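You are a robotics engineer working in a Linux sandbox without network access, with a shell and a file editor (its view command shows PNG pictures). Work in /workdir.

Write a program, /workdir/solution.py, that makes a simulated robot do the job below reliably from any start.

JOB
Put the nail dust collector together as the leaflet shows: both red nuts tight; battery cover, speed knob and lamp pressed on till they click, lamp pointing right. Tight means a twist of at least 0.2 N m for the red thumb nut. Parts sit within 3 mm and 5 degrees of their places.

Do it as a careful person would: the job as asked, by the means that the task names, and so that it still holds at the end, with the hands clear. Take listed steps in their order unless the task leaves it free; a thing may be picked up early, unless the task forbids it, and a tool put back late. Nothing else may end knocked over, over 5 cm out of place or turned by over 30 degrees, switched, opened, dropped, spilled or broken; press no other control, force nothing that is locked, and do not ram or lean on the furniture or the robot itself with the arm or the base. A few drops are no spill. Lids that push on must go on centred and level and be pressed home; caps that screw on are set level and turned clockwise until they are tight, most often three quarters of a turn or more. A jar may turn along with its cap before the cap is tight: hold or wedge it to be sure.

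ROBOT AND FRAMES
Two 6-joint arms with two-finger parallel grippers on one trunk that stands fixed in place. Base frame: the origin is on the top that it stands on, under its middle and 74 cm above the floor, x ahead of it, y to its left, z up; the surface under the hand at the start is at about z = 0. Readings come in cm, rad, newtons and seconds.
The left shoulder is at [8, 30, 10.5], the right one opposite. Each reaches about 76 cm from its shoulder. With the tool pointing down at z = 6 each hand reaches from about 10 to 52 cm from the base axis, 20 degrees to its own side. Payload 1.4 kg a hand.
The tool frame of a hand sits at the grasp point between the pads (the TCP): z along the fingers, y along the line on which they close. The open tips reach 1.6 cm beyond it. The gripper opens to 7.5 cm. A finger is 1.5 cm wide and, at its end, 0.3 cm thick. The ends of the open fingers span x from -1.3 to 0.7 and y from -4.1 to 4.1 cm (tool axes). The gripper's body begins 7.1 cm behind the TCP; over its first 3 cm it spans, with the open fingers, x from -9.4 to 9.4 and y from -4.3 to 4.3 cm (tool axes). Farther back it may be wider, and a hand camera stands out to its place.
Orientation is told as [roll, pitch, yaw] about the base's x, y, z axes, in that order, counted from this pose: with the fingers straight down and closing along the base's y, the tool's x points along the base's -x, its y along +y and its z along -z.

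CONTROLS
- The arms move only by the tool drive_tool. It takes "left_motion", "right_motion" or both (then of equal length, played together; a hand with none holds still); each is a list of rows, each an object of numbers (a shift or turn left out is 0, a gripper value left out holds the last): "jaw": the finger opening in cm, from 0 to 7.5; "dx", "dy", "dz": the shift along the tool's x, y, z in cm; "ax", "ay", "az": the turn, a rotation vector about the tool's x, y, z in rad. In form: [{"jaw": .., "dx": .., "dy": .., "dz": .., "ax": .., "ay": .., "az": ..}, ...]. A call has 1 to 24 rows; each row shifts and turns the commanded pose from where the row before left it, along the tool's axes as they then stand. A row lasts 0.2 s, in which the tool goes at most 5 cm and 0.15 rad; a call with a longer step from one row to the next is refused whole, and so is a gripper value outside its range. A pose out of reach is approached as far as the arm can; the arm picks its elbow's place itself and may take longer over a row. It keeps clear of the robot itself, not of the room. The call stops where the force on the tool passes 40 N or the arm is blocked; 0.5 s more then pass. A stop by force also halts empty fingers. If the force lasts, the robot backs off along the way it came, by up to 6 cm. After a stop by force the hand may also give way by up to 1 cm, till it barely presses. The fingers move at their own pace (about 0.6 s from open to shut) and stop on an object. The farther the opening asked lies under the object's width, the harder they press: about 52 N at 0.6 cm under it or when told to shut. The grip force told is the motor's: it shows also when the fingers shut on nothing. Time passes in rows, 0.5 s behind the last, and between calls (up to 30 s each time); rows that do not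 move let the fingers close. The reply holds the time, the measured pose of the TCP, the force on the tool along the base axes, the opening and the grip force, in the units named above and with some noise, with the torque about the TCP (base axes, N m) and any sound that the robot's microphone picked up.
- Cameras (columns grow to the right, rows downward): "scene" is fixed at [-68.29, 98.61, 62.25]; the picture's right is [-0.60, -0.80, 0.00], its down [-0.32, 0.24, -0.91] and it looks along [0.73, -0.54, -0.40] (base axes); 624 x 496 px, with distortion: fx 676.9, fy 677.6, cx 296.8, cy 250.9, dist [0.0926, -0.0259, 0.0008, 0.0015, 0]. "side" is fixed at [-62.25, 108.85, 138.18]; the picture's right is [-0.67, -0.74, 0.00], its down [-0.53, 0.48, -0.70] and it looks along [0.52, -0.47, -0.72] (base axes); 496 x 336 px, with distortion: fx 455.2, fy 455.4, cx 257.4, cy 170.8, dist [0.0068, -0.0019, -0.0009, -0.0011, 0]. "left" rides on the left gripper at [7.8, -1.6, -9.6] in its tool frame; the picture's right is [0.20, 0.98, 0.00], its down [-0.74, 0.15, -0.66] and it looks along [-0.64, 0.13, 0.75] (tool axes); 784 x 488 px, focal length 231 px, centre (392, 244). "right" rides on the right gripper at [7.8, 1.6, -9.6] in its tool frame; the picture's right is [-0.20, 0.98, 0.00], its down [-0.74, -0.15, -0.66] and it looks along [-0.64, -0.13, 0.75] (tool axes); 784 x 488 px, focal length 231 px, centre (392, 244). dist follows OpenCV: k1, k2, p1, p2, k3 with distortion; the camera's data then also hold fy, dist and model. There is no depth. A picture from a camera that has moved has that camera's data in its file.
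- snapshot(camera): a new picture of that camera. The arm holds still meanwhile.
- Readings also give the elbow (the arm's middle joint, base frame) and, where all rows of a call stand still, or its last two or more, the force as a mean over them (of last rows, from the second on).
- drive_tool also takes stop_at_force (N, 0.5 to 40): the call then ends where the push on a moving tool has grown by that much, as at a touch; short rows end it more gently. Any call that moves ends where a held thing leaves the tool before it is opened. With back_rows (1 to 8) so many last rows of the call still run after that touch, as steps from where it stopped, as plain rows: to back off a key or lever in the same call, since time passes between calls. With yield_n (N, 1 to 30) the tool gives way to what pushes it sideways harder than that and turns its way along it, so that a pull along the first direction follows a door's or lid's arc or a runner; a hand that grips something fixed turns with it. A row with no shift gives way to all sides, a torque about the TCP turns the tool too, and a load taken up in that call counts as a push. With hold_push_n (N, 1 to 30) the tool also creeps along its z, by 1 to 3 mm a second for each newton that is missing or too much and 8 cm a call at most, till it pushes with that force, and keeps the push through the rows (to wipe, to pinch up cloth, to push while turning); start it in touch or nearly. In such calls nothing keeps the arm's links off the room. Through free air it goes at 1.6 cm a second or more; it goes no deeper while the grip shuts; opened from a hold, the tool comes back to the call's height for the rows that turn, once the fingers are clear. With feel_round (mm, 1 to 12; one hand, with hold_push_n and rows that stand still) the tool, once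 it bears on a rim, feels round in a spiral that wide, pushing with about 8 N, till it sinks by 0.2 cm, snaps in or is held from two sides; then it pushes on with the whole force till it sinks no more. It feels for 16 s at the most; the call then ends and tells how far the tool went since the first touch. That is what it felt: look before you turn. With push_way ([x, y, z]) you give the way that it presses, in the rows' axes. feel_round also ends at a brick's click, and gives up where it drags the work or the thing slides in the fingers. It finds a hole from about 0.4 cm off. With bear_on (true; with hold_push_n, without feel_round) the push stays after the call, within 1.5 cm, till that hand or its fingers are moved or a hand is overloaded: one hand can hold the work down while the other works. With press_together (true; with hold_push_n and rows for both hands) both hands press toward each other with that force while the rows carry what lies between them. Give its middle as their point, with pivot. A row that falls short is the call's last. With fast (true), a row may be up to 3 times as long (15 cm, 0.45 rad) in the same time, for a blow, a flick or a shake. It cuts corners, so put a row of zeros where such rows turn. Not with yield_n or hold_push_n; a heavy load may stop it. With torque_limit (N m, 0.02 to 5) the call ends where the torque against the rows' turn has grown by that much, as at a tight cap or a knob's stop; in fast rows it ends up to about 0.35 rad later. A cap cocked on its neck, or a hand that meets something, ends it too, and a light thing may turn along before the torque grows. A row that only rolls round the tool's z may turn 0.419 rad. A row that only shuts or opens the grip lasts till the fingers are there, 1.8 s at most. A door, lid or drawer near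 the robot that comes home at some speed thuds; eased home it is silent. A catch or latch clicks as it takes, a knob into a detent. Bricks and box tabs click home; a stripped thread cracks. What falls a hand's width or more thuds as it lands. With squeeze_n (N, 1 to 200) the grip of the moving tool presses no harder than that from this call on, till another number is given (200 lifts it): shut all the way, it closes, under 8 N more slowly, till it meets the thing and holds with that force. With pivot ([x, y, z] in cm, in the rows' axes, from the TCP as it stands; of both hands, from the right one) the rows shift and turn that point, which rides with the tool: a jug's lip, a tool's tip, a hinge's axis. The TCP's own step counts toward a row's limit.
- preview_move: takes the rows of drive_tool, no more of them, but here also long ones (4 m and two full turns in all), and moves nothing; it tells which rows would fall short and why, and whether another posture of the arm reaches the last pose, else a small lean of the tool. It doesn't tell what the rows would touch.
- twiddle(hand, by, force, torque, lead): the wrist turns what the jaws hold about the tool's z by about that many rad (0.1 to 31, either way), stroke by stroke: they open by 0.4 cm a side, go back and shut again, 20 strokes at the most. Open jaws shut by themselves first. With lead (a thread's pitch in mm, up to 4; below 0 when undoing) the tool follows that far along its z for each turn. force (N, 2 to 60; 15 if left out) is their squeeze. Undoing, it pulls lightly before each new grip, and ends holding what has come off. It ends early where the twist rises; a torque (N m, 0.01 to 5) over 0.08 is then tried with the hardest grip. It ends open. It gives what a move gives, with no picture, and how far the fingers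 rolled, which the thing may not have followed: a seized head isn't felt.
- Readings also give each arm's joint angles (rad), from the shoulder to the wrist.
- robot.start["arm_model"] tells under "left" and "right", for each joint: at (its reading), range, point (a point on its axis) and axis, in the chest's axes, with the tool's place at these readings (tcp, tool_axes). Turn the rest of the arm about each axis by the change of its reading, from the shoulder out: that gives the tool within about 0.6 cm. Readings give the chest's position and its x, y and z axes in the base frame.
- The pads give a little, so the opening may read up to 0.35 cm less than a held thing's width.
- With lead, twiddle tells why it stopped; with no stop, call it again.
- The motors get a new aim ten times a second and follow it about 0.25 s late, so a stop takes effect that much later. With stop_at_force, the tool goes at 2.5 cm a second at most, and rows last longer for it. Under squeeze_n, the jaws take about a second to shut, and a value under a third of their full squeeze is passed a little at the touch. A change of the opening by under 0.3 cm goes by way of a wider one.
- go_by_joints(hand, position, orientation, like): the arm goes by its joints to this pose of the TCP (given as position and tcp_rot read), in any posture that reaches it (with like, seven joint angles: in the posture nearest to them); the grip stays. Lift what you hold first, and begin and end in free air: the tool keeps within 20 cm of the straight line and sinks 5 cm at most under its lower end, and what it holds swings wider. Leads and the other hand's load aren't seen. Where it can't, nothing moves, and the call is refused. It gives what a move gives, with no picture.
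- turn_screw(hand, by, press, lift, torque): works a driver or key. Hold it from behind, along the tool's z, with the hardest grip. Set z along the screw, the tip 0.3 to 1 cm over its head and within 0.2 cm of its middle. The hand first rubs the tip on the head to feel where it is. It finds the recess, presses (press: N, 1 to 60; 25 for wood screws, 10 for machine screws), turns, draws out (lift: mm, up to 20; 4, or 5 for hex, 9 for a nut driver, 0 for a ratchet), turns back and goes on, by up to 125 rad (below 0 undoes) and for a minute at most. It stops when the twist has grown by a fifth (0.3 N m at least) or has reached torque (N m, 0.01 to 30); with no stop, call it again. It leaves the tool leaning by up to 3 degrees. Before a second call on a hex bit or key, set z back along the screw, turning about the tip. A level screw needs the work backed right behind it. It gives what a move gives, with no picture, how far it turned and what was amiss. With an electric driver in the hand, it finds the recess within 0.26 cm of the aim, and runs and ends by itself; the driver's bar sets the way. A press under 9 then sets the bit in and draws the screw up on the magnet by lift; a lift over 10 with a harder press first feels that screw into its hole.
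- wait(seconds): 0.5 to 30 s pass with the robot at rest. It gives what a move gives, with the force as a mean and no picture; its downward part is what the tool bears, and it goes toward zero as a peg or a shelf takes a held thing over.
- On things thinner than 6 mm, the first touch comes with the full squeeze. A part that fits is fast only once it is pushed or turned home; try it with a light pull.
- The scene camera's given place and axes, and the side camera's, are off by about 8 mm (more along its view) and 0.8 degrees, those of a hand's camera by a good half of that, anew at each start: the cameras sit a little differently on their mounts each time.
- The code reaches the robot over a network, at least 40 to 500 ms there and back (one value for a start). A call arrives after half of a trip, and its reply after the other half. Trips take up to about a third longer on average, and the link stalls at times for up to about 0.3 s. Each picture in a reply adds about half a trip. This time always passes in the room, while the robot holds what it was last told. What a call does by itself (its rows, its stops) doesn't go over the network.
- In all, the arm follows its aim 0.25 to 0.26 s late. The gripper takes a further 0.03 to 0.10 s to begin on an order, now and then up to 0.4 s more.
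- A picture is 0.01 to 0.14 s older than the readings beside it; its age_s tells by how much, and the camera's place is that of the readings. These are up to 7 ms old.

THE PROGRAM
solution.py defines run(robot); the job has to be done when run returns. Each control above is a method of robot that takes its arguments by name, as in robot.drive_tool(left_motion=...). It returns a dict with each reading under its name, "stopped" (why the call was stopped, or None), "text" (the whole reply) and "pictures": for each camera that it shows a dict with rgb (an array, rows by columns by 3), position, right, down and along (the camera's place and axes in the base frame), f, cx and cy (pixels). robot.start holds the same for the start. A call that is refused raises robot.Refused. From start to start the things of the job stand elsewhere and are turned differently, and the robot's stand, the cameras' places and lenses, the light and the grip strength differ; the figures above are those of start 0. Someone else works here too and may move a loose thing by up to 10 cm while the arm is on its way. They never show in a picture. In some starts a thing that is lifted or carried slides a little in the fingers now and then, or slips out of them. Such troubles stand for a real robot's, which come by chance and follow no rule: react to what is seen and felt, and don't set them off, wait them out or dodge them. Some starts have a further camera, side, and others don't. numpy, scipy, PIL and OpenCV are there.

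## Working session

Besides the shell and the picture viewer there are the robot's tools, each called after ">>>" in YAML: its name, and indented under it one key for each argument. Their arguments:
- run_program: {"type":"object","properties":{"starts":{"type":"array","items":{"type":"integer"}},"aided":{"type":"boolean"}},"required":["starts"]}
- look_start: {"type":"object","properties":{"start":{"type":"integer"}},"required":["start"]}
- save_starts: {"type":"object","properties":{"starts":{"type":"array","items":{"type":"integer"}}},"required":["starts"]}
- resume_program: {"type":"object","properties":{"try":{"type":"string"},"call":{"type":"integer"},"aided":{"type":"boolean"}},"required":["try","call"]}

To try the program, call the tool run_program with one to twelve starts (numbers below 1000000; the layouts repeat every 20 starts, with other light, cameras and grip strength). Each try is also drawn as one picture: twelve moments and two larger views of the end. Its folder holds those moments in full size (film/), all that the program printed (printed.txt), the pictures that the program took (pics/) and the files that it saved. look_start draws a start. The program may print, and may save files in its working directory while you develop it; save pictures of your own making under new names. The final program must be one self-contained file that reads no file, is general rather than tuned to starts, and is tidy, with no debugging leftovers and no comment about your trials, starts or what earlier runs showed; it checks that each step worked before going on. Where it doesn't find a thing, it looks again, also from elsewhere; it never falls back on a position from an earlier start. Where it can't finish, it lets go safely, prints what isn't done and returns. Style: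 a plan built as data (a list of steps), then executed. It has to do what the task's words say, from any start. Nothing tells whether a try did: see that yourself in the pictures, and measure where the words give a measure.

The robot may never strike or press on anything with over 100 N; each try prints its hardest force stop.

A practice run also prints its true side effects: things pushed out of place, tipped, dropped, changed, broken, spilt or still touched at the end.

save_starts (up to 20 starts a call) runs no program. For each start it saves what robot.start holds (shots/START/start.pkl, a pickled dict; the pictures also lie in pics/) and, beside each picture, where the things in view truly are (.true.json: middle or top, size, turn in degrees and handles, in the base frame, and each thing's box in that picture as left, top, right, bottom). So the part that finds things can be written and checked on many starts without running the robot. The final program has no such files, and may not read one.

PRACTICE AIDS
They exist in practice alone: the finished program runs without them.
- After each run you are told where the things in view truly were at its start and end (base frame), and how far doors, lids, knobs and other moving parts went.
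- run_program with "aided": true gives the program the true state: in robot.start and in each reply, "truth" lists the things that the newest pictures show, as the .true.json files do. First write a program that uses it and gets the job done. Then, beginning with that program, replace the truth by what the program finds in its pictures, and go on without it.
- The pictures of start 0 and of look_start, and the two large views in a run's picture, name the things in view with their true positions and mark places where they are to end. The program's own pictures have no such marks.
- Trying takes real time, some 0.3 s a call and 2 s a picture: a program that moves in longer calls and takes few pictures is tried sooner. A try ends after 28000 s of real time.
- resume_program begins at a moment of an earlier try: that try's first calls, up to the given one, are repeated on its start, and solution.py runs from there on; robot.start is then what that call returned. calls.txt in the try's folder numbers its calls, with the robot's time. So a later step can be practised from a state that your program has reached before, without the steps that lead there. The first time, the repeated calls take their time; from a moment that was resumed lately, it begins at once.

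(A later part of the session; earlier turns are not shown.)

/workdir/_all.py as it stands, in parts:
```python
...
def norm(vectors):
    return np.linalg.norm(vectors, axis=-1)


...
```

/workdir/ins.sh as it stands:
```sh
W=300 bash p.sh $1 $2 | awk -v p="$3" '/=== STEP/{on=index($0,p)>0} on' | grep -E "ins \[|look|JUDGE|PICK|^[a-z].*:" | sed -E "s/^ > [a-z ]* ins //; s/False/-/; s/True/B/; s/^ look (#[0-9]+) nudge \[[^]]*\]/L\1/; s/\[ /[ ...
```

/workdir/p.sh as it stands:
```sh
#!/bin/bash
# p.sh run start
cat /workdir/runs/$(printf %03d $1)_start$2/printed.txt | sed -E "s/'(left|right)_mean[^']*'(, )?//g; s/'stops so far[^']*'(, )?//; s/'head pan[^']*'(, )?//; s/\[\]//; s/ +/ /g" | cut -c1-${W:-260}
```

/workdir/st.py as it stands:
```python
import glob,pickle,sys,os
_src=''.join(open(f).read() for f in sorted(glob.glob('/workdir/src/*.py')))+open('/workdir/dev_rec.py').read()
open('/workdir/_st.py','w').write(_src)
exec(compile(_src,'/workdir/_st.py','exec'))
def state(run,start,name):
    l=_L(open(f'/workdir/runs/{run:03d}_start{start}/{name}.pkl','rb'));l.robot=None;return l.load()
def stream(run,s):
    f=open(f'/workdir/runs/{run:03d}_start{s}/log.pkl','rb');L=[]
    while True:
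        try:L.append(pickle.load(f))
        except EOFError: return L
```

View /workdir/v/b.png

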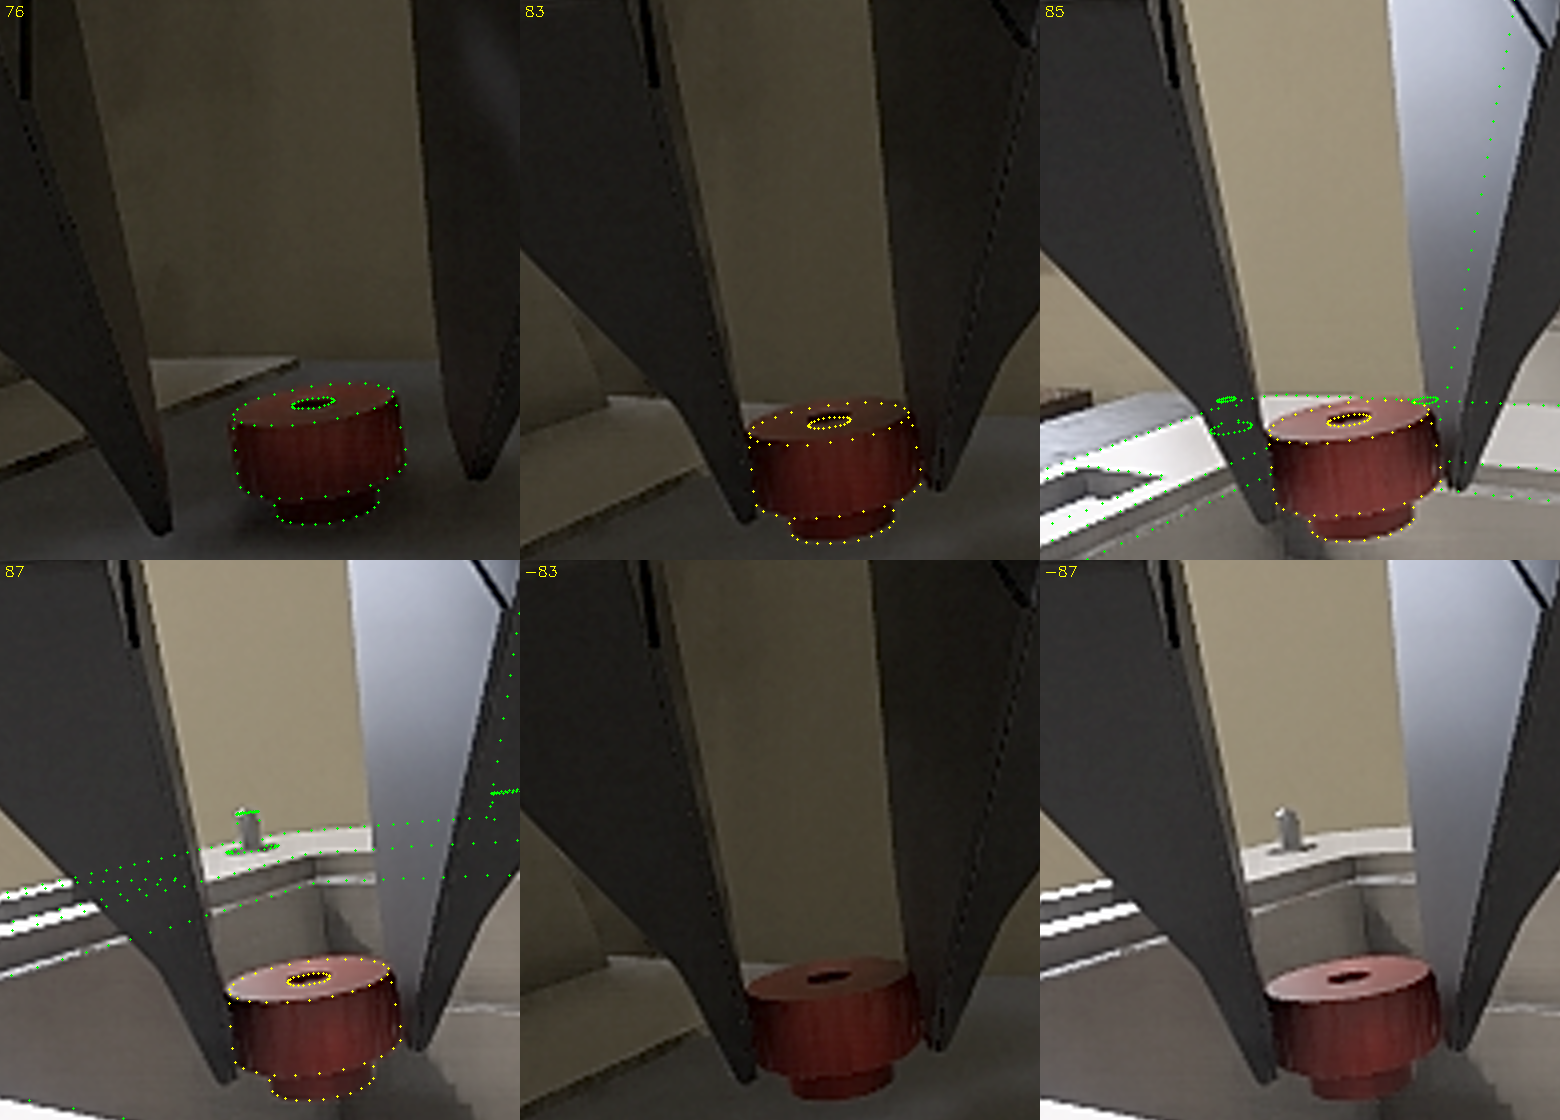

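View /workdir/v/a.png

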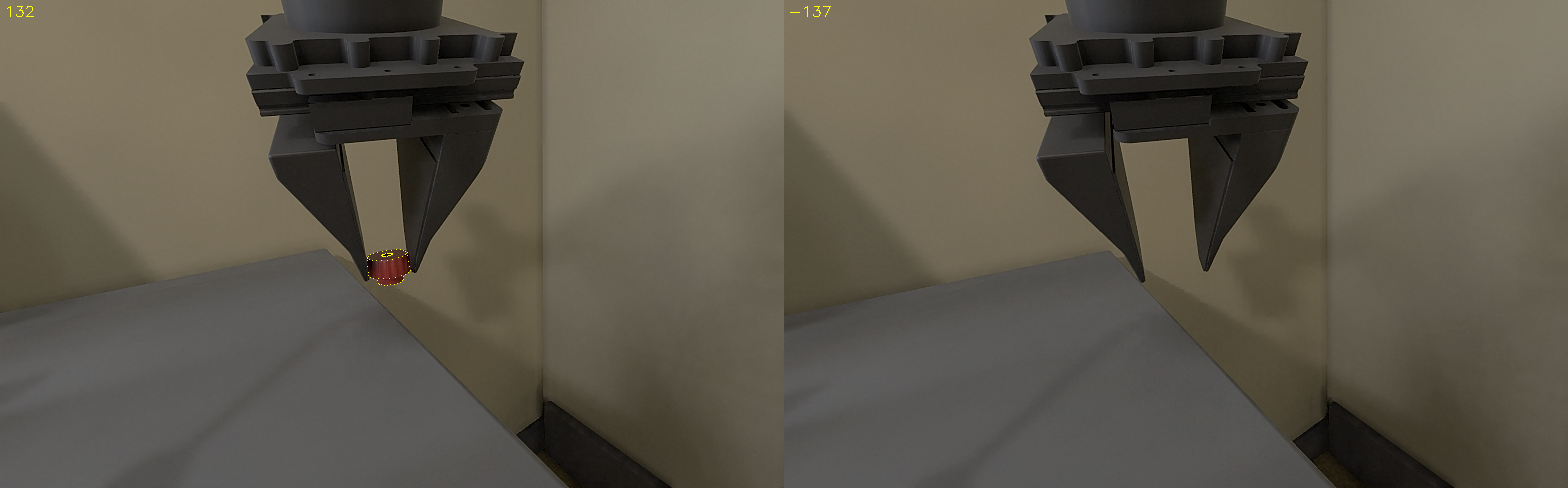

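```bash
cd /workdir && cat t38.py; cat > t43.py <<'E'
import re,sys,glob,numpy as np
rows=[]
for run in sys.argv[1:]:
  for d in sorted(glob.glob(f'runs/{int(run):03d}_start*')):
    st=d.split('start')[1];tilt=None;cur=None
    for l in open(d+'/printed.txt'):
        m=re.match(r'\s*> (.*) PICK (\w+) (-?\d+) (-?\d+)',l)
        if m: cur=dict(part=m[1].replace('first ','').replace('second ',''),hand=m[2][0],tilt=int(m[3]),roll=int(m[4]),st=st,p=0,e=[]);rows.append(cur)
        m=re.match(r'\s*> (.*) ins \[(.*?)\] .* (True|False) T\[(.*?)\] z(\S+)',l)
        if m and cur:
            o=np.array(m[2].split(),float);t=np.array(m[4].split(),float)
            cur['p']+=m[3]=='True';cur['e'].append(t-o[:2])
rows=[r for r in rows if r['e']]
for part in sorted({r['part'] for r in rows}):
    print(part)
    for tilt in sorted({r['tilt'] for r in rows}):
        R=[r for r in rows if r['part']==part and r['tilt']==tilt]
        if R: print('  ',tilt,' '.join(f"{np.linalg.norm(np.mean(r['e'][:3],0)):.2f}/{r['p']}".lstrip('0')+(f"({r['st']})" if r['p']>14 else '') for r in R))
E
python t43.py 29 30 31
```

```text
exec(open('st.py').read())
import re
name=sys.argv[1]
for run in map(int,sys.argv[2:]):
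  for d in sorted(glob.glob(f'runs/{run:03d}_start*')):
    s=d.split('start')[1];f=open(d+'/looks.pkl','rb');L={}
    while True:
        try: l=pickle.load(f);l.pop('jpg');L[l['n']]=l
        except EOFError: break
    seq=[];last=None
    def flush():
        if seq: print(s,info,'n',len(seq),'err first',seq[0],'at contact',seq[min(2,len(seq)-1)],'last',seq[-1]);seq.clear()
    for l in open(d+'/printed.txt'):
        m=re.match(r' look #(\d+)',l)
        if m: last=int(m[1])
        m=re.match(r'\s*> (.*) ins \[(.*?)\].*(True|False) T\[(.*?)\] z(\S+) yaw(\S+) tilt(\d+)',l)
        if m and m[1]==name:
            if not seq:
                k=L[last];g=inv(k['poses'][name])@k['tool'];info=f"{k['hand'][0]} tilt {np.degrees(np.arcsin(g[2,0])):4.0f}"
            b=np.array(m[2].split(),float);t=np.r_[np.array(m[4].split(),float),float(m[5])];seq.append(t-b[:3])
        elif 'JUDGE' in l or 'PICK' in l or 'does not' in l: flush()
battery
   0 .18/1 .14/1 .09/1 .26/1 .18/1 .21/1 .14/1 .21/1 .21/1 .18/1
   7 .20/1 .21/1
   14 .13/1 .15/1 .32/1 .11/1
   16 .20/2
   21 .08/1 .19/1
   28 .24/1 .15/1 .20/1 .19/1 .19/2
battery cover
   0 .25/1 .12/1 .25/1 .23/1 .19/1 .15/1 .20/1 .14/1 .10/1 .29/1
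   7 .25/1 .25/1 .18/1 .22/1
   14 .18/1 .20/2
   16 .21/1 .23/1
   21 .09/1 .11/1 .22/3 .31/1
   28 .15/2 .11/1
brush
   7 .14/2
   14 .33/3 .31/1 .22/1 .01/3 .20/1 .06/2 .31/1 .13/2 .29/1 .31/1 .18/2 .05/3 .49/5
   21 .31/1 .11/1 .04/1 .04/2 .08/1 .31/2
   28 .25/1 .05/1
   34 .05/1
   39 .24/2
fan
   0 .04/1 .11/6 .06/3 .16/7 .12/7 .10/2 .12/5 .05/3 .11/1 .05/3 .10/3 .08/1 .04/2 .04/1 .05/1 .14/1 .17/10 .13/3 .07/1 .05/7 .11/6 .15/12 .08/2 .10/10
filter
   0 .06/3 .12/1 .05/1 .08/1 .12/2 .07/1 .06/1 .05/1 .06/1 .02/1 .03/1 .10/1 .02/1 .04/1 .09/2 .08/1 .05/1 .05/1 .14/1 .08/1
   7 .03/1
   14 .14/1 .05/1 .12/1
grille
   0 .08/6 .12/4 .08/3 .04/16(65) .04/1
   7 .11/1 .09/6 .01/4 .10/4 .21/31(72) .12/2 .03/3 .12/1
   8 .08/1
   14 .08/7 .13/5
   21 .03/2 .01/5 .11/2 .10/2 .14/2 .16/3 .06/1
   28 .10/5
   34 .20/2 .03/1
   39 .17/5
lamp
   0 .06/5 .09/7 .29/7 .16/1
   8 .13/1 .12/8 .27/1 .21/10 .15/1 .22/1 .26/1 .12/6 .12/11
   16 .09/6 .24/4 .06/1 .17/1
   21 .25/2 .20/2 .25/1 .28/1
   24 .21/1
   28 .13/1
   32 .16/1
nut
   0 .10/1 .08/1 .13/2 .17/1 .17/1 .13/1 .19/1 .05/2 .21/6 .11/2 .05/3 .10/3 .06/1 .10/2 .15/1 .04/1 .09/2 .13/1 .17/1 .14/3 .10/1 .18/1 .20/9 .07/1 .15/3 .11/1 .04/1 .02/6 .06/1 .15/1 .12/2 .11/1 .16/1 .06/1 .15/1 .26/1 .08/1 .06/2
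   7 .02/3
   21 .30/7 .28/31(69) .24/3
   28 .20/14
   32 .08/1
   34 .38/10 .16/3 .07/1
   39 .08/1 .44/31(65)
speed knob
   0 .15/1 .08/2 .20/1 .22/6 .09/1 .18/2 .12/1 .06/2
   7 .14/1 .15/1 .11/1 .13/1 .22/1
   14 .21/1 .09/2 .16/29(58) .10/1 .16/1 .24/1 .11/1 .12/6 .25/1
   28 .22/6 .24/1
wrist rest
   0 .20/4 .18/13 .20/10 .16/1 .12/1 .23/1 .20/2 .29/8 .16/1 .68/1 .39/9 .15/17(75) .14/1 .16/5
   7 .17/1 .07/1 .28/15(64) .04/1
   14 .48/33(55) .44/21(75) .15/31(75) .25/6
   16 .25/1 .19/1 .20/1
   21 .20/1
   24 .19/1
   28 .12/1 .15/1 .15/1 .21/2
   39 .19/8
```

```bash
cd /workdir && bash ins.sh 31 75 "wrist rest" | awk '{n++} n<22 || /PICK|JUDGE|place/' | cut -c1-170 | head -60
```

```text
 > wrist rest PICK right 14 0 4.74 T[-4.57 21.26] z-8.54 y25 t0
L#609 rest .89/.70/650
L#611 rest .89/.76/655
L#613 rest .82/.45/743[.06 .01 .00 -.00 .00 .06]
L#617 rest .77/.49/651[.30 .02 .08 -1.27 .53 -.11]
L#619 housing .98/.92/467 rest .68/.71/653[.00 -.08 -.01 -.35 .13 .07]
L#621 housing .98/.89/666 rest .57/.77/662[-.13 .02 -.06 -.14 -.71 -.56]
[-.11 -.03 1.15 -.27] [-.04 .00] [.00 .00 .00] .1 - T[.34 -.01] z1.16 y0 t1
[-.13 -.00 .79 -.22] [-.04 .00] [.04 .02 .15] .1 - T[.34 -.01] z.86 y0 t1
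L#625 housing .97/.93/339 rest .63/.75/649[.04 .05 -.01 -.03 -.07 -.04]
[-.17 -.10 .73 -.19] [-.04 .00] [.09 .02 .27] .1 B T[.24 -.04] z.76 y0 t2
[-.13 .01 .76 .18] [-.04 .00] [.16 .07 .37] .1 B T[.31 .08] z.76 y1 t2
[-.14 .02 .76 .12] [.00 -.04] [.22 .07 .27] .1 B T[.31 .08] z.76 y1 t2
[-.05 .06 .77 .24] [.00 .04] [.29 .04 .21] .1 B T[.28 .18] z.76 y1 t2
L#630 housing .98/.91/604 rest .59/.75/644[.07 -.01 -.04 -.05 .15 -.46]
[-.14 -.06 .72 -.24] [-.04 -.08] [.32 .03 .08] .1 B T[.31 .08] z.76 y0 t2
[.14 -.01 .75 -.19] [.04 -.04] [.37 .02 .21] .1 B T[.59 .17] z.76 y1 t2
[.15 .02 .75 .08] [.04 .08] [.32 -.00 .31] .1 B T[.59 .17] z.76 y1 t2
[.10 -.08 .72 .17] [.00 -.12] [.26 .04 .27] .1 B T[.53 .05] z.76 y1 t2
L#635 housing .98/.91/619 rest .53/.75/672[-.06 .03 .03 -.03 .54 -.15]
[.07 .05 .75 .05] [-.12 .12] [.20 .02 .18] .1 B T[.59 .17] z.76 y1 t2
place wrist rest: the wrist rest does not go in
 > wrist rest PICK right 0 0 4.74 T[-17.70 37.77] z-8.54 y-13 t0
place wrist rest: the wrist rest is not where it should be
```

```bash
cd /workdir && W=200 bash p.sh 31 69 | grep -E "second nut (PICK|RELAY)"; W=260 bash p.sh 31 75 | awk '/=== STEP 11/{f=1} /=== STEP 12/{f=0} f' | grep -E "PICK|JUDGE|FOUND|RELAY|^place| ins \[" | sed -E "s/^ > wrist rest //; s/False/-/; s/True/B/; s/\[ /[/g; s/0\././g" | awk '/^ins/{n++; if(n>3&&n%5) next} /PICK/{n=0} {print}' | cut -c1-140; python lk.py 31 75 613,617,621,-621 1
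```

```text
 > second nut PICK right 21 0 2.52 T[ 33.86 -27.87] z-3.30 yaw28 tilt0
 > second nut PICK right 0 0 2.52 T[ 15.59 -17.53] z-3.30 yaw28 tilt0
PICK right 14 0 4.74 T[-4.57 21.26] z-8.54 yaw25 tilt0
ins [-.11 -.03 1.15 -.27] [-.04 .00] [.00 .00 .00] .1 - T[.34 -.01] z1.16 yaw0 tilt1
ins [-.13 -.00 .79 -.22] [-.04 .00] [.04 .02 .15] .1 - T[.34 -.01] z.86 yaw0 tilt1
ins [-.17 -.10 .73 -.19] [-.04 .00] [.09 .02 .27] .1 B T[.24 -.04] z.76 yaw0 tilt2
ins [-.14 .02 .76 .12] [.00 -.04] [.22 .07 .27] .1 B T[.31 .08] z.76 yaw1 tilt2
ins [.10 -.08 .72 .17] [.00 -.12] [.26 .04 .27] .1 B T[.53 .05] z.76 yaw1 tilt2
ins [-.12 -.09 .83 .43] [.00 .16] [.02 .07 .04] .1 B T[.47 .24] z.76 yaw1 tilt2
ins [-.08 .03 1.03 .07] [-.20 .08] [.07 .13 .01] .1 B T[.41 .43] z.76 yaw1 tilt1
ins [.06 -.03 1.27 .01] [.08 -.20] [.08 .09 -.05] .8 - T[.45 .65] z.86 yaw0 tilt1
ins [.05 -.07 1.24 -.02] [.08 -.20] [.15 -.34 -.06] .8 - T[.48 .55] z.86 yaw0 tilt1
ins [.10 -.13 1.25 .04] [.08 -.20] [.15 -.55 -.22] .8 - T[.48 .55] z.86 yaw0 tilt1
ins [.11 -.14 1.25 .04] [.08 -.20] [.10 -.55 -.34] .8 - T[.48 .55] z.86 yaw0 tilt1
ins [.11 -.15 1.24 .04] [.08 -.20] [.02 -.55 -.46] .8 - T[.51 .46] z.86 yaw0 tilt1
ins [.09 -.15 1.23 -.10] [.08 -.20] [-.04 -.55 -.63] .8 - T[.51 .46] z.86 yaw0 tilt1
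ins [.09 -.16 1.22 -.05] [.08 -.20] [-.07 -.55 -.44] .8 - T[.51 .46] z.86 yaw0 tilt1
ins [.10 -.17 1.22 -.05] [.08 -.20] [-.11 -.55 -.31] .8 - T[.51 .46] z.86 yaw0 tilt1
place wrist rest: the wrist rest does not go in
PICK right 0 0 4.74 T[-17.70 37.77] z-8.54 yaw-13 tilt0
place wrist rest: the wrist rest is not where it should be
ins [-.16 -.14 1.86 .03] [-.04 .00] [.00 .00 .00] .1 - T[-.54 .45] z1.66 yaw-1 tilt1
ins [-.11 .01 1.45 .02] [-.04 .00] [.06 .08 -.02] .03 - T[-.47 .58] z1.26 yaw-1 tilt1
ins [-.11 .03 1.09 .00] [-.04 .00] [.11 .07 -.03] .01 - T[-.47 .58] z.86 yaw-1 tilt1
ins [-.03 .04 1.42 .15] [-.04 .00] [.11 .14 -.13] .56 - T[-.53 .77] z.86 yaw-1 tilt1
ins [-.04 .00 1.41 -.02] [-.04 .00] [.17 .11 -.12] .8 - T[-.53 .77] z.86 yaw-1 tilt1
ins [-.06 .00 1.41 -.01] [-.04 .00] [.22 .09 -.05] .8 - T[-.53 .77] z.86 yaw-1 tilt1
ins [-.02 -.01 1.41 .04] [-.04 .00] [.21 .10 -.11] .8 - T[-.53 .77] z.86 yaw-1 tilt1
ins [-.03 -.01 1.41 -.01] [-.04 .00] [.17 .13 -.13] .8 - T[-.53 .77] z.86 yaw-1 tilt1
ins [-.03 -.01 1.41 -.03] [-.04 .00] [.15 .15 -.08] .8 - T[-.53 .77] z.86 yaw-1 tilt1
ins [-.06 .00 1.38 -.09] [-.04 .00] [.15 .18 .02] .8 - T[-.53 .77] z.86 yaw-1 tilt1
ins [-.04 -.00 1.39 -.04] [-.04 .00] [.18 .19 .15] .8 - T[-.50 .67] z.86 yaw-1 tilt1
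ins [-.04 -.00 1.38 -.04] [-.04 .00] [.19 .21 .27] .8 - T[-.50 .67] z.86 yaw-1 tilt0
ins [-.04 -.00 1.38 -.04] [-.04 .00] [.20 .22 .38] .8 - T[-.50 .67] z.86 yaw-1 tilt0
ins [-.05 -.00 1.38 .00] [-.04 .00] [.22 .23 .46] .8 - T[-.50 .67] z.86 yaw-1 tilt0
ins [-.05 -.00 1.38 -.02] [-.04 .00] [.25 .25 .49] .8 - T[-.50 .67] z.86 yaw-1 tilt0
place wrist rest: the wrist rest does not go in
PICK right 0 0 4.74 T[-12.09 36.87] z-8.54 yaw-14 tilt0
ins [-.24 -.00 1.23 .03] [-.04 .00] [.00 .00 .00] .1 - T[-.55 .14] z1.56 yaw0 tilt1
ins [-.20 -.03 .83 .05] [-.04 .00] [.11 .00 -.02] .1 - T[-.55 .14] z1.16 yaw0 tilt1
ins [-.06 -.03 .50 .03] [-.04 .00] [.20 .02 -.04] .1 - T[-.45 .17] z.86 yaw0 tilt1
ins [.10 -.02 .69 -.03] [-.04 .00] [.03 .14 -.07] .1 B T[-.48 .26] z.86 yaw0 tilt0
ins [-.01 .13 1.18 .09] [-.04 .08] [.15 .23 -.12] .39 B T[-.60 .64] z.86 yaw-1 tilt1
ins [-.09 -.03 1.57 -.10] [-.12 .12] [.21 .35 -.12] .8 - T[-.69 .62] z.86 yaw-1 tilt0
ins [-.11 -.01 1.60 -.08] [-.12 .12] [.11 .55 -.14] .8 - T[-.69 .62] z.76 yaw-1 tilt1
ins [-.11 .03 1.59 .05] [-.12 .12] [.08 .55 .06] .8 - T[-.69 .62] z.76 yaw-1 tilt1
ins [-.13 .03 1.60 .09] [-.12 .12] [.11 .55 -.18] .8 - T[-.72 .71] z.76 yaw-1 tilt1
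ins [-.14 .03 1.59 -.02] [-.12 .12] [.16 .55 -.24] .8 - T[-.72 .71] z.76 yaw-1 tilt1
ins [-.14 .02 1.60 -.05] [-.12 .12] [.22 .55 -.13] .8 - T[-.72 .71] z.76 yaw-1 tilt1
ins [-.14 .02 1.59 -.05] [-.12 .12] [.28 .55 .00] .8 - T[-.72 .71] z.76 yaw-1 tilt1
ins [-.16 .02 1.59 .04] [-.12 .12] [.36 .55 .00] .8 - T[-.72 .71] z.76 yaw-1 tilt1
ins [-.10 -.00 1.58 .02] [-.12 .12] [.42 .55 -.06] .8 - T[-.72 .71] z.76 yaw-1 tilt1
ins [-.12 .01 1.57 .04] [-.12 .12] [.40 .55 -.15] .8 - T[-.72 .71] z.76 yaw-1 tilt1
place wrist rest: the wrist rest does not go in
PICK right 0 0 4.74 T[-16.06 25.93] z-8.54 yaw16 tilt0
ins [-.08 .05 1.30 .01] [-.04 .00] [.00 .00 .00] .1 - T[-.23 .13] z1.26 yaw0 tilt1
ins [-.09 .05 .89 -.02] [-.04 .00] [.02 -.03 -.01] -.03 - T[-.23 .13] z.86 yaw0 tilt1
ins [-.12 .06 .86 .13] [-.04 .00] [.05 -.05 .00] -.03 B T[-.23 .13] z.86 yaw0 tilt0
ins [.04 .00 .59 .13] [.00 .00] [.05 -.10 -.12] -.03 B T[-.10 .06] z.46 yaw0 tilt1
ins [-.25 .02 .42 .02] [-.16 -.04] [-.15 .06 .12] -.03 B T[-.89 .24] z.86 yaw0 tilt0
ins [-.05 .13 .69 .08] [.04 .12] [-.02 .06 .04] -.03 B T[-.85 .46] z.76 yaw0 tilt1
ins [.03 -.02 1.20 -.08] [.12 -.08] [.11 .05 .06] .26 B T[-.79 .59] z.76 yaw-1 tilt2
ins [.11 -.11 1.55 .16] [-.04 -.16] [-.21 .09 -.22] .8 - T[-.69 .62] z.76 yaw-1 tilt1
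ins [-.06 -.11 1.58 -.02] [-.04 -.16] [-.35 -.08 -.38] .8 - T[-.91 .65] z.76 yaw-1 tilt2
ins [-.09 -.16 1.57 -.19] [-.04 -.16] [-.28 -.19 -.32] .8 - T[-1.01 .62] z.76 yaw-1 tilt2
ins [-.10 -.18 1.57 -.19] [-.04 -.16] [-.14 -.17 .23] .8 - T[-1.01 .62] z.76 yaw-1 tilt2
ins [-.05 -.15 1.58 -.04] [-.04 -.16] [-.07 -.18 .41] .8 - T[-1.01 .62] z.76 yaw-1 tilt2
ins [-.05 -.16 1.56 .08] [-.04 -.16] [-.04 -.18 .45] .8 - T[-1.01 .62] z.76 yaw-1 tilt2
ins [-.06 -.18 1.56 .09] [-.04 -.16] [.01 -.15 .22] .8 - T[-1.01 .62] z.76 yaw-1 tilt2
ins [-.07 -.20 1.56 .01] [-.04 -.16] [.09 -.07 .08] .8 - T[-.98 .53] z.76 yaw-1 tilt2
place wrist rest: the wrist rest does not go in
PICK right 0 0 4.74 T[-12.62 37.23] z-8.54 yaw-13 tilt0
ins [-.01 .08 1.12 -.45] [.04 -.00] [.00 .00 .00] .1 - T[.18 .15] z1.06 yaw-180 tilt1
ins [.03 .00 .82 -.22] [.04 -.00] [.03 -.05 .25] .1 - T[.09 .12] z.86 yaw-180 tilt1
ins [-.06 -.02 .64 -.19] [.04 -.00] [.03 -.05 .37] .1 - T[-.01 .09] z.66 yaw-180 tilt1
ins [-.06 -.01 .16 -.16] [.04 -.00] [.13 -.03 .55] .1 - T[-.01 .09] z.26 yaw-180 tilt1
JUDGE [.14 .46 -.20 -1.11 -.96 .06] .02 - T[-.01 .09] z-.04 yaw-180 tilt0
place wrist rest: the wrist rest is not where it should be
```

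View /workdir/v/a.png

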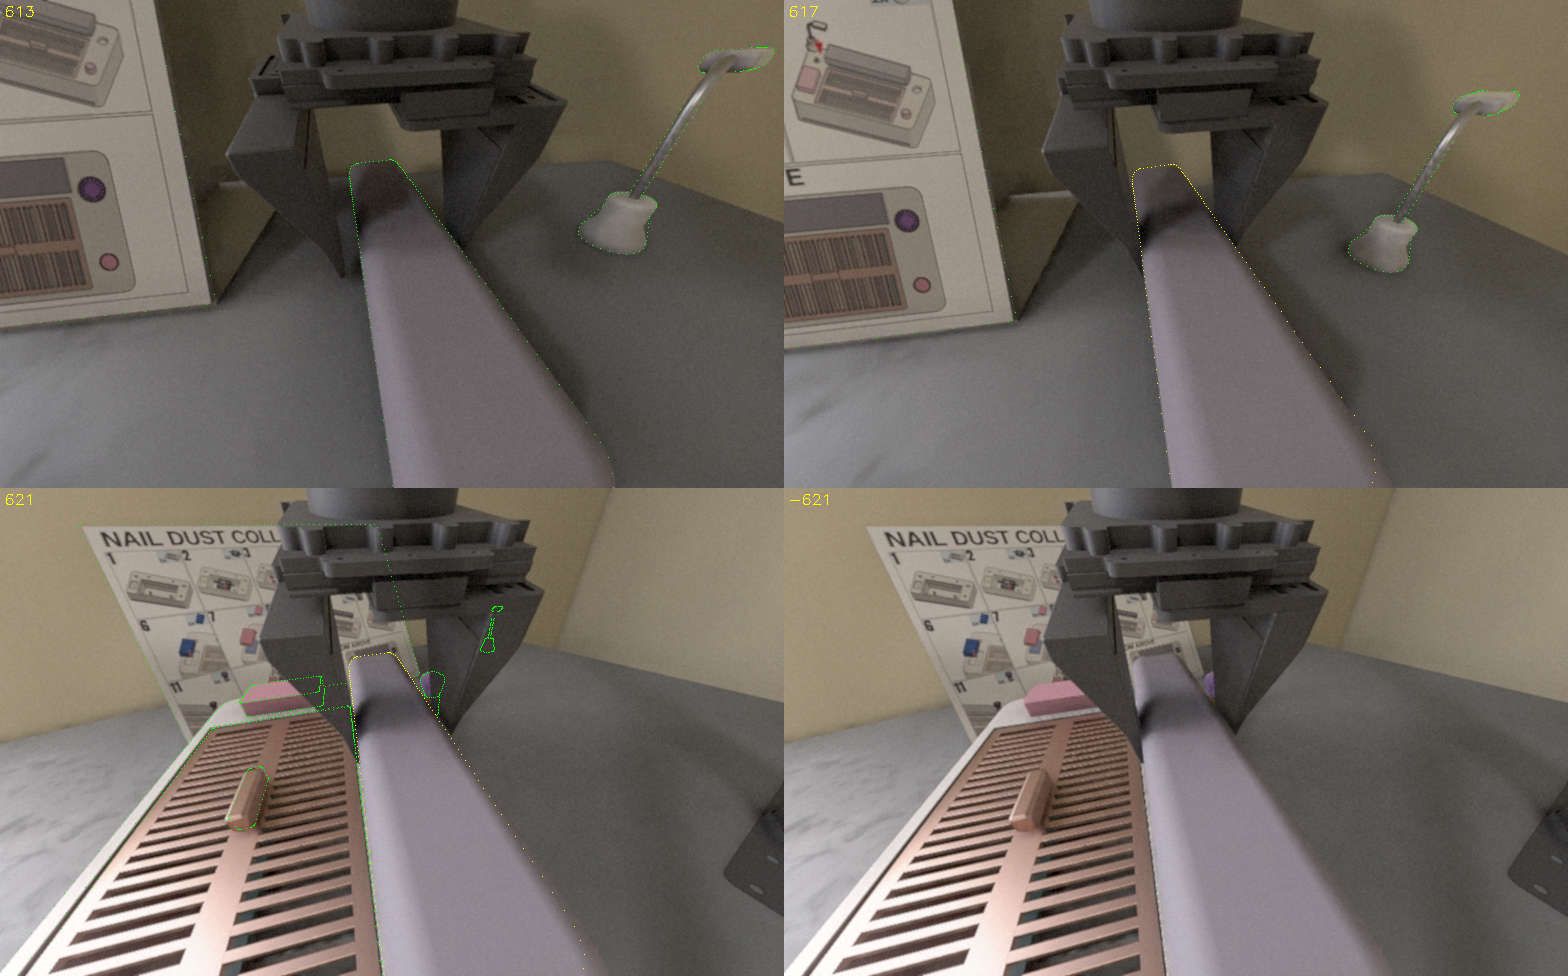

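```bash
cd /workdir && W=420 bash p.sh 31 75 | awk '/=== STEP 11/{f=1} /=== STEP 12/{f=0} f' | grep -E "look #(8[6-9]|9[0-2])[0-9]" | sed -E "s/\[ /[/g; s/0\././g" | cut -c1-330; W=200 bash p.sh 31 75 | grep -E "brush (JUDGE|rate)"; cat src/f_scene.py
```

```text
 look #860 nudge [.02 -.03 .00 .10 -.04 -.07] housing .88/.50/83| brush .80/.73/359| rest .33/.61/667[-.02 -.03 -.00 -.10 -.04 .08]
 look #865 nudge [-.02 -.01 .05 .33 -.12 -.16] housing .94/.50/126[.04 -.04 .00 .00 .00 -.01]| brush .86/.80/297[-.08 .03 -.00 -.00 -.00 -.00]| rest .89/.89/688[.94 -.49 .00 .00 -.00 -.55]
 look #867 nudge [.04 -.03 .06 .24 -.19 -.11] housing .94/.50/124| brush .80/.78/293| rest .90/.88/675[.17 -.01 .00 -.00 .00 -.05]
 look #869 nudge [-.04 -.02 .05 .29 -.12 -.17] housing .93/.50/133| brush .86/.77/289| rest .88/.87/688
 look #871 nudge [.02 -.04 .03 .24 .01 -.13] housing .95/.50/72| brush .81/.64/366| rest .84/.73/776
 look #875 nudge [-.01 -.04 .04 .31 -.04 -.11] housing .95/.50/111| brush .86/.74/325| rest .88/.66/601[.00 .02 -.01 -.30 -.08 .12]
 look #877 nudge [.01 -.04 -.05 .06 .08 -.05] housing .98/.90/399[.01 -.06 -.00 -.00 .00 -.00]| grille .82/.86/363[-.01 .06 -.00 .01 .00 .00]| cover .89/.97/143| brush .63/.94/121| rest .75/.68/602[-.04 -.04 .05 -.06 .12 .08]| lamp .73/.64/25
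 look #879 nudge [-.03 .10 -.00 .00 .01 .04] housing .97/.93/356| grille .90/.68/521| cover .81/.94/112| brush .46/.50/45| rest .52/.74/648[-.03 .13 -.02 -.31 -.15 -.27]
 look #883 nudge [.00 .06 -.03 .04 .01 .09] housing .97/.94/388| grille .91/.62/540| cover .84/.94/115| brush .68/.50/47| rest .56/.75/655[-.00 -.05 .01 -.03 -.68 .11]
 look #889 nudge [.01 .06 -.03 -.01 .01 .07] housing .97/.93/382| grille .90/.64/532| cover .80/.95/112| brush .72/.50/43| rest .54/.79/724[-.55 .21 -.45 .70 .79 .25]
 look #894 nudge [.00 .02 -.06 .11 .05 .05] housing .98/.94/488| grille .92/.67/743| cover .84/.96/129| brush .61/.50/50| rest .62/.75/692[-.18 .04 .25 .44 -.25 -.01]
 look #899 nudge [.03 .04 -.01 -.02 -.00 .02] housing .97/.95/398| grille .90/.66/559| cover .84/.94/139| brush .65/.50/55| rest .70/.70/615[.09 .25 .46 1.12 -.88 .24]
 look #905 nudge [.03 -.01 -.05 .15 .01 -.03] housing .98/.93/683| grille .94/.64/797| cover .84/.94/148| brush .54/.97/64| rest .67/.65/651[-.16 .22 .49 .84 .51 .22]
 > brush JUDGE [ 0.03 0.00 -0.06 0.18 0.29 0.00] -0.05 True T[ 0.17 0.12] z-0.02 yaw128 tilt0
 > brush rate 0.3407982452863103 T[-0.41 0.99] z-0.32 yaw125 tilt23
# ---------------------------------------------------------------- what is known of the scene

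NUDGE = spread(0.08, 0.2)
FLAT = spread([0.5, 0.5, 0.01], [0.02, 0.02, 3])
LOOSE = spread(0.3, 4)
SLIDING = spread([0.3, 0.06, 0.4], [2, 5, 2])
RECOGNISED = 0.5
ROUND = 15 * DEG


class Thing:
    """A rigid thing; its pose is kept relative to what carries it (the table, an arm or the housing)."""

    def __init__(self, name, shape, period=2 * np.pi):
        self.name, self.shape, self.period = name, shape, period
        self.carrier, self.local, self.found = None, None, False

    @property
    def pose(self):
        return self.local if self.carrier is None else self.carrier.pose @ self.local

    @property
    def looseness(self):
        """Covariance of the twist by which it may move unawares on what carries it."""
        if isinstance(self.carrier, Arm):
            return adjoint(inv(self.local)) @ SLIDING @ adjoint(inv(self.local)).T
        return FLAT if self.carrier is None else LOOSE

    def discernible(self, doubt):
        """This covariance without the turn about its own axis if the thing is round."""
        scale = np.r_[np.ones(5), 1 if self.period > ROUND else 0.05]
        return doubt * np.outer(scale, scale)


def misfit(thing, pose):
    """Covariance of a sighting's error that comes from a shape being slightly unlike the real thing."""
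    depth = np.r_[inv(pose)[:3, 3] * 0.08 / thing.shape.radius, 0, 0, 0]
    return spread(0.02, 0.08 + 1 / thing.shape.radius) + np.outer(depth, depth)


class Scene:
    """Joint estimate (a Kalman filter) of the arms' errors and the poses of all things."""

    def __init__(self, arms, things):
        self.arms, self.things = arms, things
        doubts = [np.diag(ERROR_DEVIATIONS ** 2)] * len(arms) + [np.eye(6)] * len(things)
        ends = np.cumsum([len(doubt) for doubt in doubts])
        self.slots = {owner: slice(end - len(doubt), end) for owner, doubt, end in zip(arms + things, doubts, ends)}
        self.doubt = block_diag(*doubts)
        for arm in arms:
            self.anchor(arm)

    def anchor(self, arm):
        """Uses that the readings place the fingers within millimetres in the middle of the arm's range."""
        read = arm.foot @ shift(33.7, 0, 1.5) @ DOWN
        joints, info = solve(arm.foot, read), inv(spread(0.35, 90))
        change, self.doubt, _ = self.weigh(self.tool_slopes(arm, joints, 0), 0, info,
                                           info @ to_twist(inv(arm.model(joints, 0)) @ read))
        self.correct(change)

    def other(self, arm):
        return self.arms[1 - self.arms.index(arm)]

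    def known(self, but=()):
        return [thing for thing in self.things if thing.found and thing not in but]

    def carried(self, carrier):
        return [thing for thing in self.known() if thing.carrier is carrier]

    def put(self, thing, pose, doubt, carrier=None):
        """Starts the estimate of a thing afresh at this pose in the base frame."""
        thing.carrier, thing.local = carrier, pose if carrier is None else inv(carrier.pose) @ pose
        thing.found, slot = True, self.slots[thing]
        self.doubt[slot] = self.doubt[:, slot] = 0
        self.unsettle(thing, doubt)

    def unsettle(self, thing, doubt):
        self.doubt[self.slots[thing], self.slots[thing]] += thing.discernible(doubt)

    def tool_slopes(self, arm, joints, play):
        """How the tool's twist in this posture depends on the estimate."""
        slopes = np.zeros((6, len(self.doubt)))
        varied = arm.model(joints, play, arm.errors + 1e-6 * np.eye(len(arm.errors)))
        slopes[:, self.slots[arm]] = to_twist(inv(arm.model(joints, play)) @ varied).T / 1e-6
        return slopes

    def expect(self, view, thing):
        """A thing's pose before the camera, and how its twist depends on the estimate and on the view's nudge."""
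        slopes = np.zeros((6, len(self.doubt)))
        slopes[:, self.slots[thing]] = np.eye(6)
        if thing.carrier is view.arm:
            return inv(view.arm.mount) @ thing.local, slopes, np.zeros((6, 6))
        if isinstance(thing.carrier, Thing):
            slopes[:, self.slots[thing.carrier]] = adjoint(inv(thing.local))
        from_tool = inv(view.tool) @ thing.pose
        by_nudge = -adjoint(inv(from_tool))
        return inv(view.arm.mount) @ from_tool, slopes + by_nudge @ self.tool_slopes(view.arm, view.joints, view.play), by_nudge

    def correct(self, change):
        for arm in self.arms:
            arm.errors = arm.errors + change[self.slots[arm]]
        for thing in self.known():
            thing.local = thing.local @ from_twist(change[self.slots[thing]])

    def weigh(self, slopes, noise, info, pull):
        """Kalman step: the change of the estimate, its new doubt, and the weighted surprise."""
        shared = self.doubt @ slopes.T
        damping = inv(np.eye(len(info)) + info @ (slopes @ shared + noise))
        doubt = self.doubt - shared @ damping @ info @ shared.T
        return shared @ damping @ pull, (doubt + doubt.T) / 2, damping @ pull

    def calibrate(self, views):
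        """Tunes the arms' errors till the rays to features that two pictures share meet."""
        pairs = list(shared_features(views))
        noise, total = block_diag(*[NUDGE] * len(views)), np.zeros(len(self.doubt))
        for tolerance in np.geomspace(0.08, 0.003, 12):
            cameras = [view.camera for view in views]
            to_base = [adjoint(view.tool) for view in views]
            info, pull = np.zeros_like(noise), np.zeros(len(noise))
            for i, j, first, second in pairs:
                a, b = first @ cameras[i][:3, :3].T, second @ cameras[j][:3, :3].T
                start, end = cameras[i][:3, 3], cameras[j][:3, 3]
                normal = np.cross(a, b)
                by_a, by_b = np.cross(a, np.cross(b, end - start)), np.cross(b, np.cross(end - start, a))
                scale = np.sqrt(norm(by_a) ** 2 + norm(by_b) ** 2 + 1)
                miss = normal @ (end - start) / scale
                rows = np.c_[np.c_[-normal, by_a - np.cross(start, normal)] @ to_base[i],
                             np.c_[normal, by_b + np.cross(end, normal)] @ to_base[j]] / scale[:, None]
                weights = min(1, 30 / len(a)) / tolerance ** 2 / (1 + (miss / tolerance) ** 2) ** 2
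                index = np.r_[6 * i:6 * i + 6, 6 * j:6 * j + 6]
                info[np.ix_(index, index)] += rows.T @ (rows * weights[:, None])
                pull[index] -= rows.T @ (weights * miss)
            slopes = np.vstack([self.tool_slopes(view.arm, view.joints, view.play) for view in views])
            pull += info @ (slopes @ total + np.concatenate([view.nudge for view in views]))
            change, doubt, surprise = self.weigh(slopes, noise, info, pull)
            self.correct(change - total)
            total = change
            for view, nudge in zip(views, (noise @ surprise).reshape(-1, 6)):
                view.nudge = nudge
        self.doubt = doubt

    def predict(self, view, thing):
        """A thing's pose before the camera and the covariance of its twist."""
        pose, slopes, by_nudge = self.expect(view, thing)
        return pose, slopes @ self.doubt @ slopes.T + by_nudge @ NUDGE @ by_nudge.T

    def sight(self, view, thing, more_doubt=0):
        pose, doubt = self.predict(view, thing)
        bodies = [(other.shape, other.pose) for other in self.known([thing])]
        return view.sight(thing.shape, pose, doubt + more_doubt, lambda points: view.hides(points, bodies))

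    def surprises(self, view, thing, sighting):
        pose, doubt = self.predict(view, thing)
        damping = inv(np.eye(6) + sighting.info @ (doubt + misfit(thing, pose)))
        return sighting.twist @ damping @ sighting.info @ sighting.twist > 25

    def recognise(self, view, thing):
        """Sights a thing where it should be or else close by, in which case it is taken to have moved."""
        steady = self.sight(view, thing)
        enough = 0.85 if thing.carrier is view.arm else 0.7
        if steady is None or steady.match > enough and not self.surprises(view, thing, steady):
            return steady
        jump = thing.discernible(thing.looseness)
        moved = self.sight(view, thing, jump)
        margin = 0.3 if isinstance(thing.carrier, Thing) else -0.05 if self.surprises(view, thing, steady) else 0.1
        if moved and moved.match > max(steady.match + margin, RECOGNISED):
            self.unsettle(thing, jump * self.surprises(view, thing, moved))
            return moved
        return steady

    def rate(self, thing, views):
        """How well a thing's edges and colour fit in the pictures that show it best."""
        bodies = [(other.shape, other.pose) for other in self.known([thing])]

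        def showing(view):
            points = apply(inv(view.camera) @ thing.pose, thing.shape.points[::len(thing.shape.points) // 25])
            return np.mean(~view.hides(points, bodies)) ** 2 / norm(points).mean()

        sightings = [self.sight(view, thing) for view in sorted(views, key=showing)[-4:]]
        return np.mean([s.match * s.tint for s in sightings if s] or 0)

    def observe(self, view, things):
        """Updates the estimate from a picture; returns those of the things that should show but do not."""
        view.nudge = np.zeros(6)
        sightings = {thing: self.recognise(view, thing) for thing in things}
        self.last = sightings
        seen = {thing: s for thing, s in sightings.items() if s and s.match > RECOGNISED}
        if seen:
            poses, slopes, by_nudge = zip(*(self.expect(view, thing) for thing in seen))
            slopes, by_nudge = np.vstack(slopes), np.vstack(by_nudge)
            noise = by_nudge @ NUDGE @ by_nudge.T + block_diag(*map(misfit, seen, poses))
            change, self.doubt, surprise = self.weigh(slopes, noise, block_diag(*[s.info for s in seen.values()]),
                                                      np.concatenate([s.pull for s in seen.values()]))
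            self.correct(change)
            view.nudge = NUDGE @ by_nudge.T @ surprise
        return [thing for thing, s in sightings.items() if s and thing not in seen and s.length > 15 * thing.shape.radius]
```

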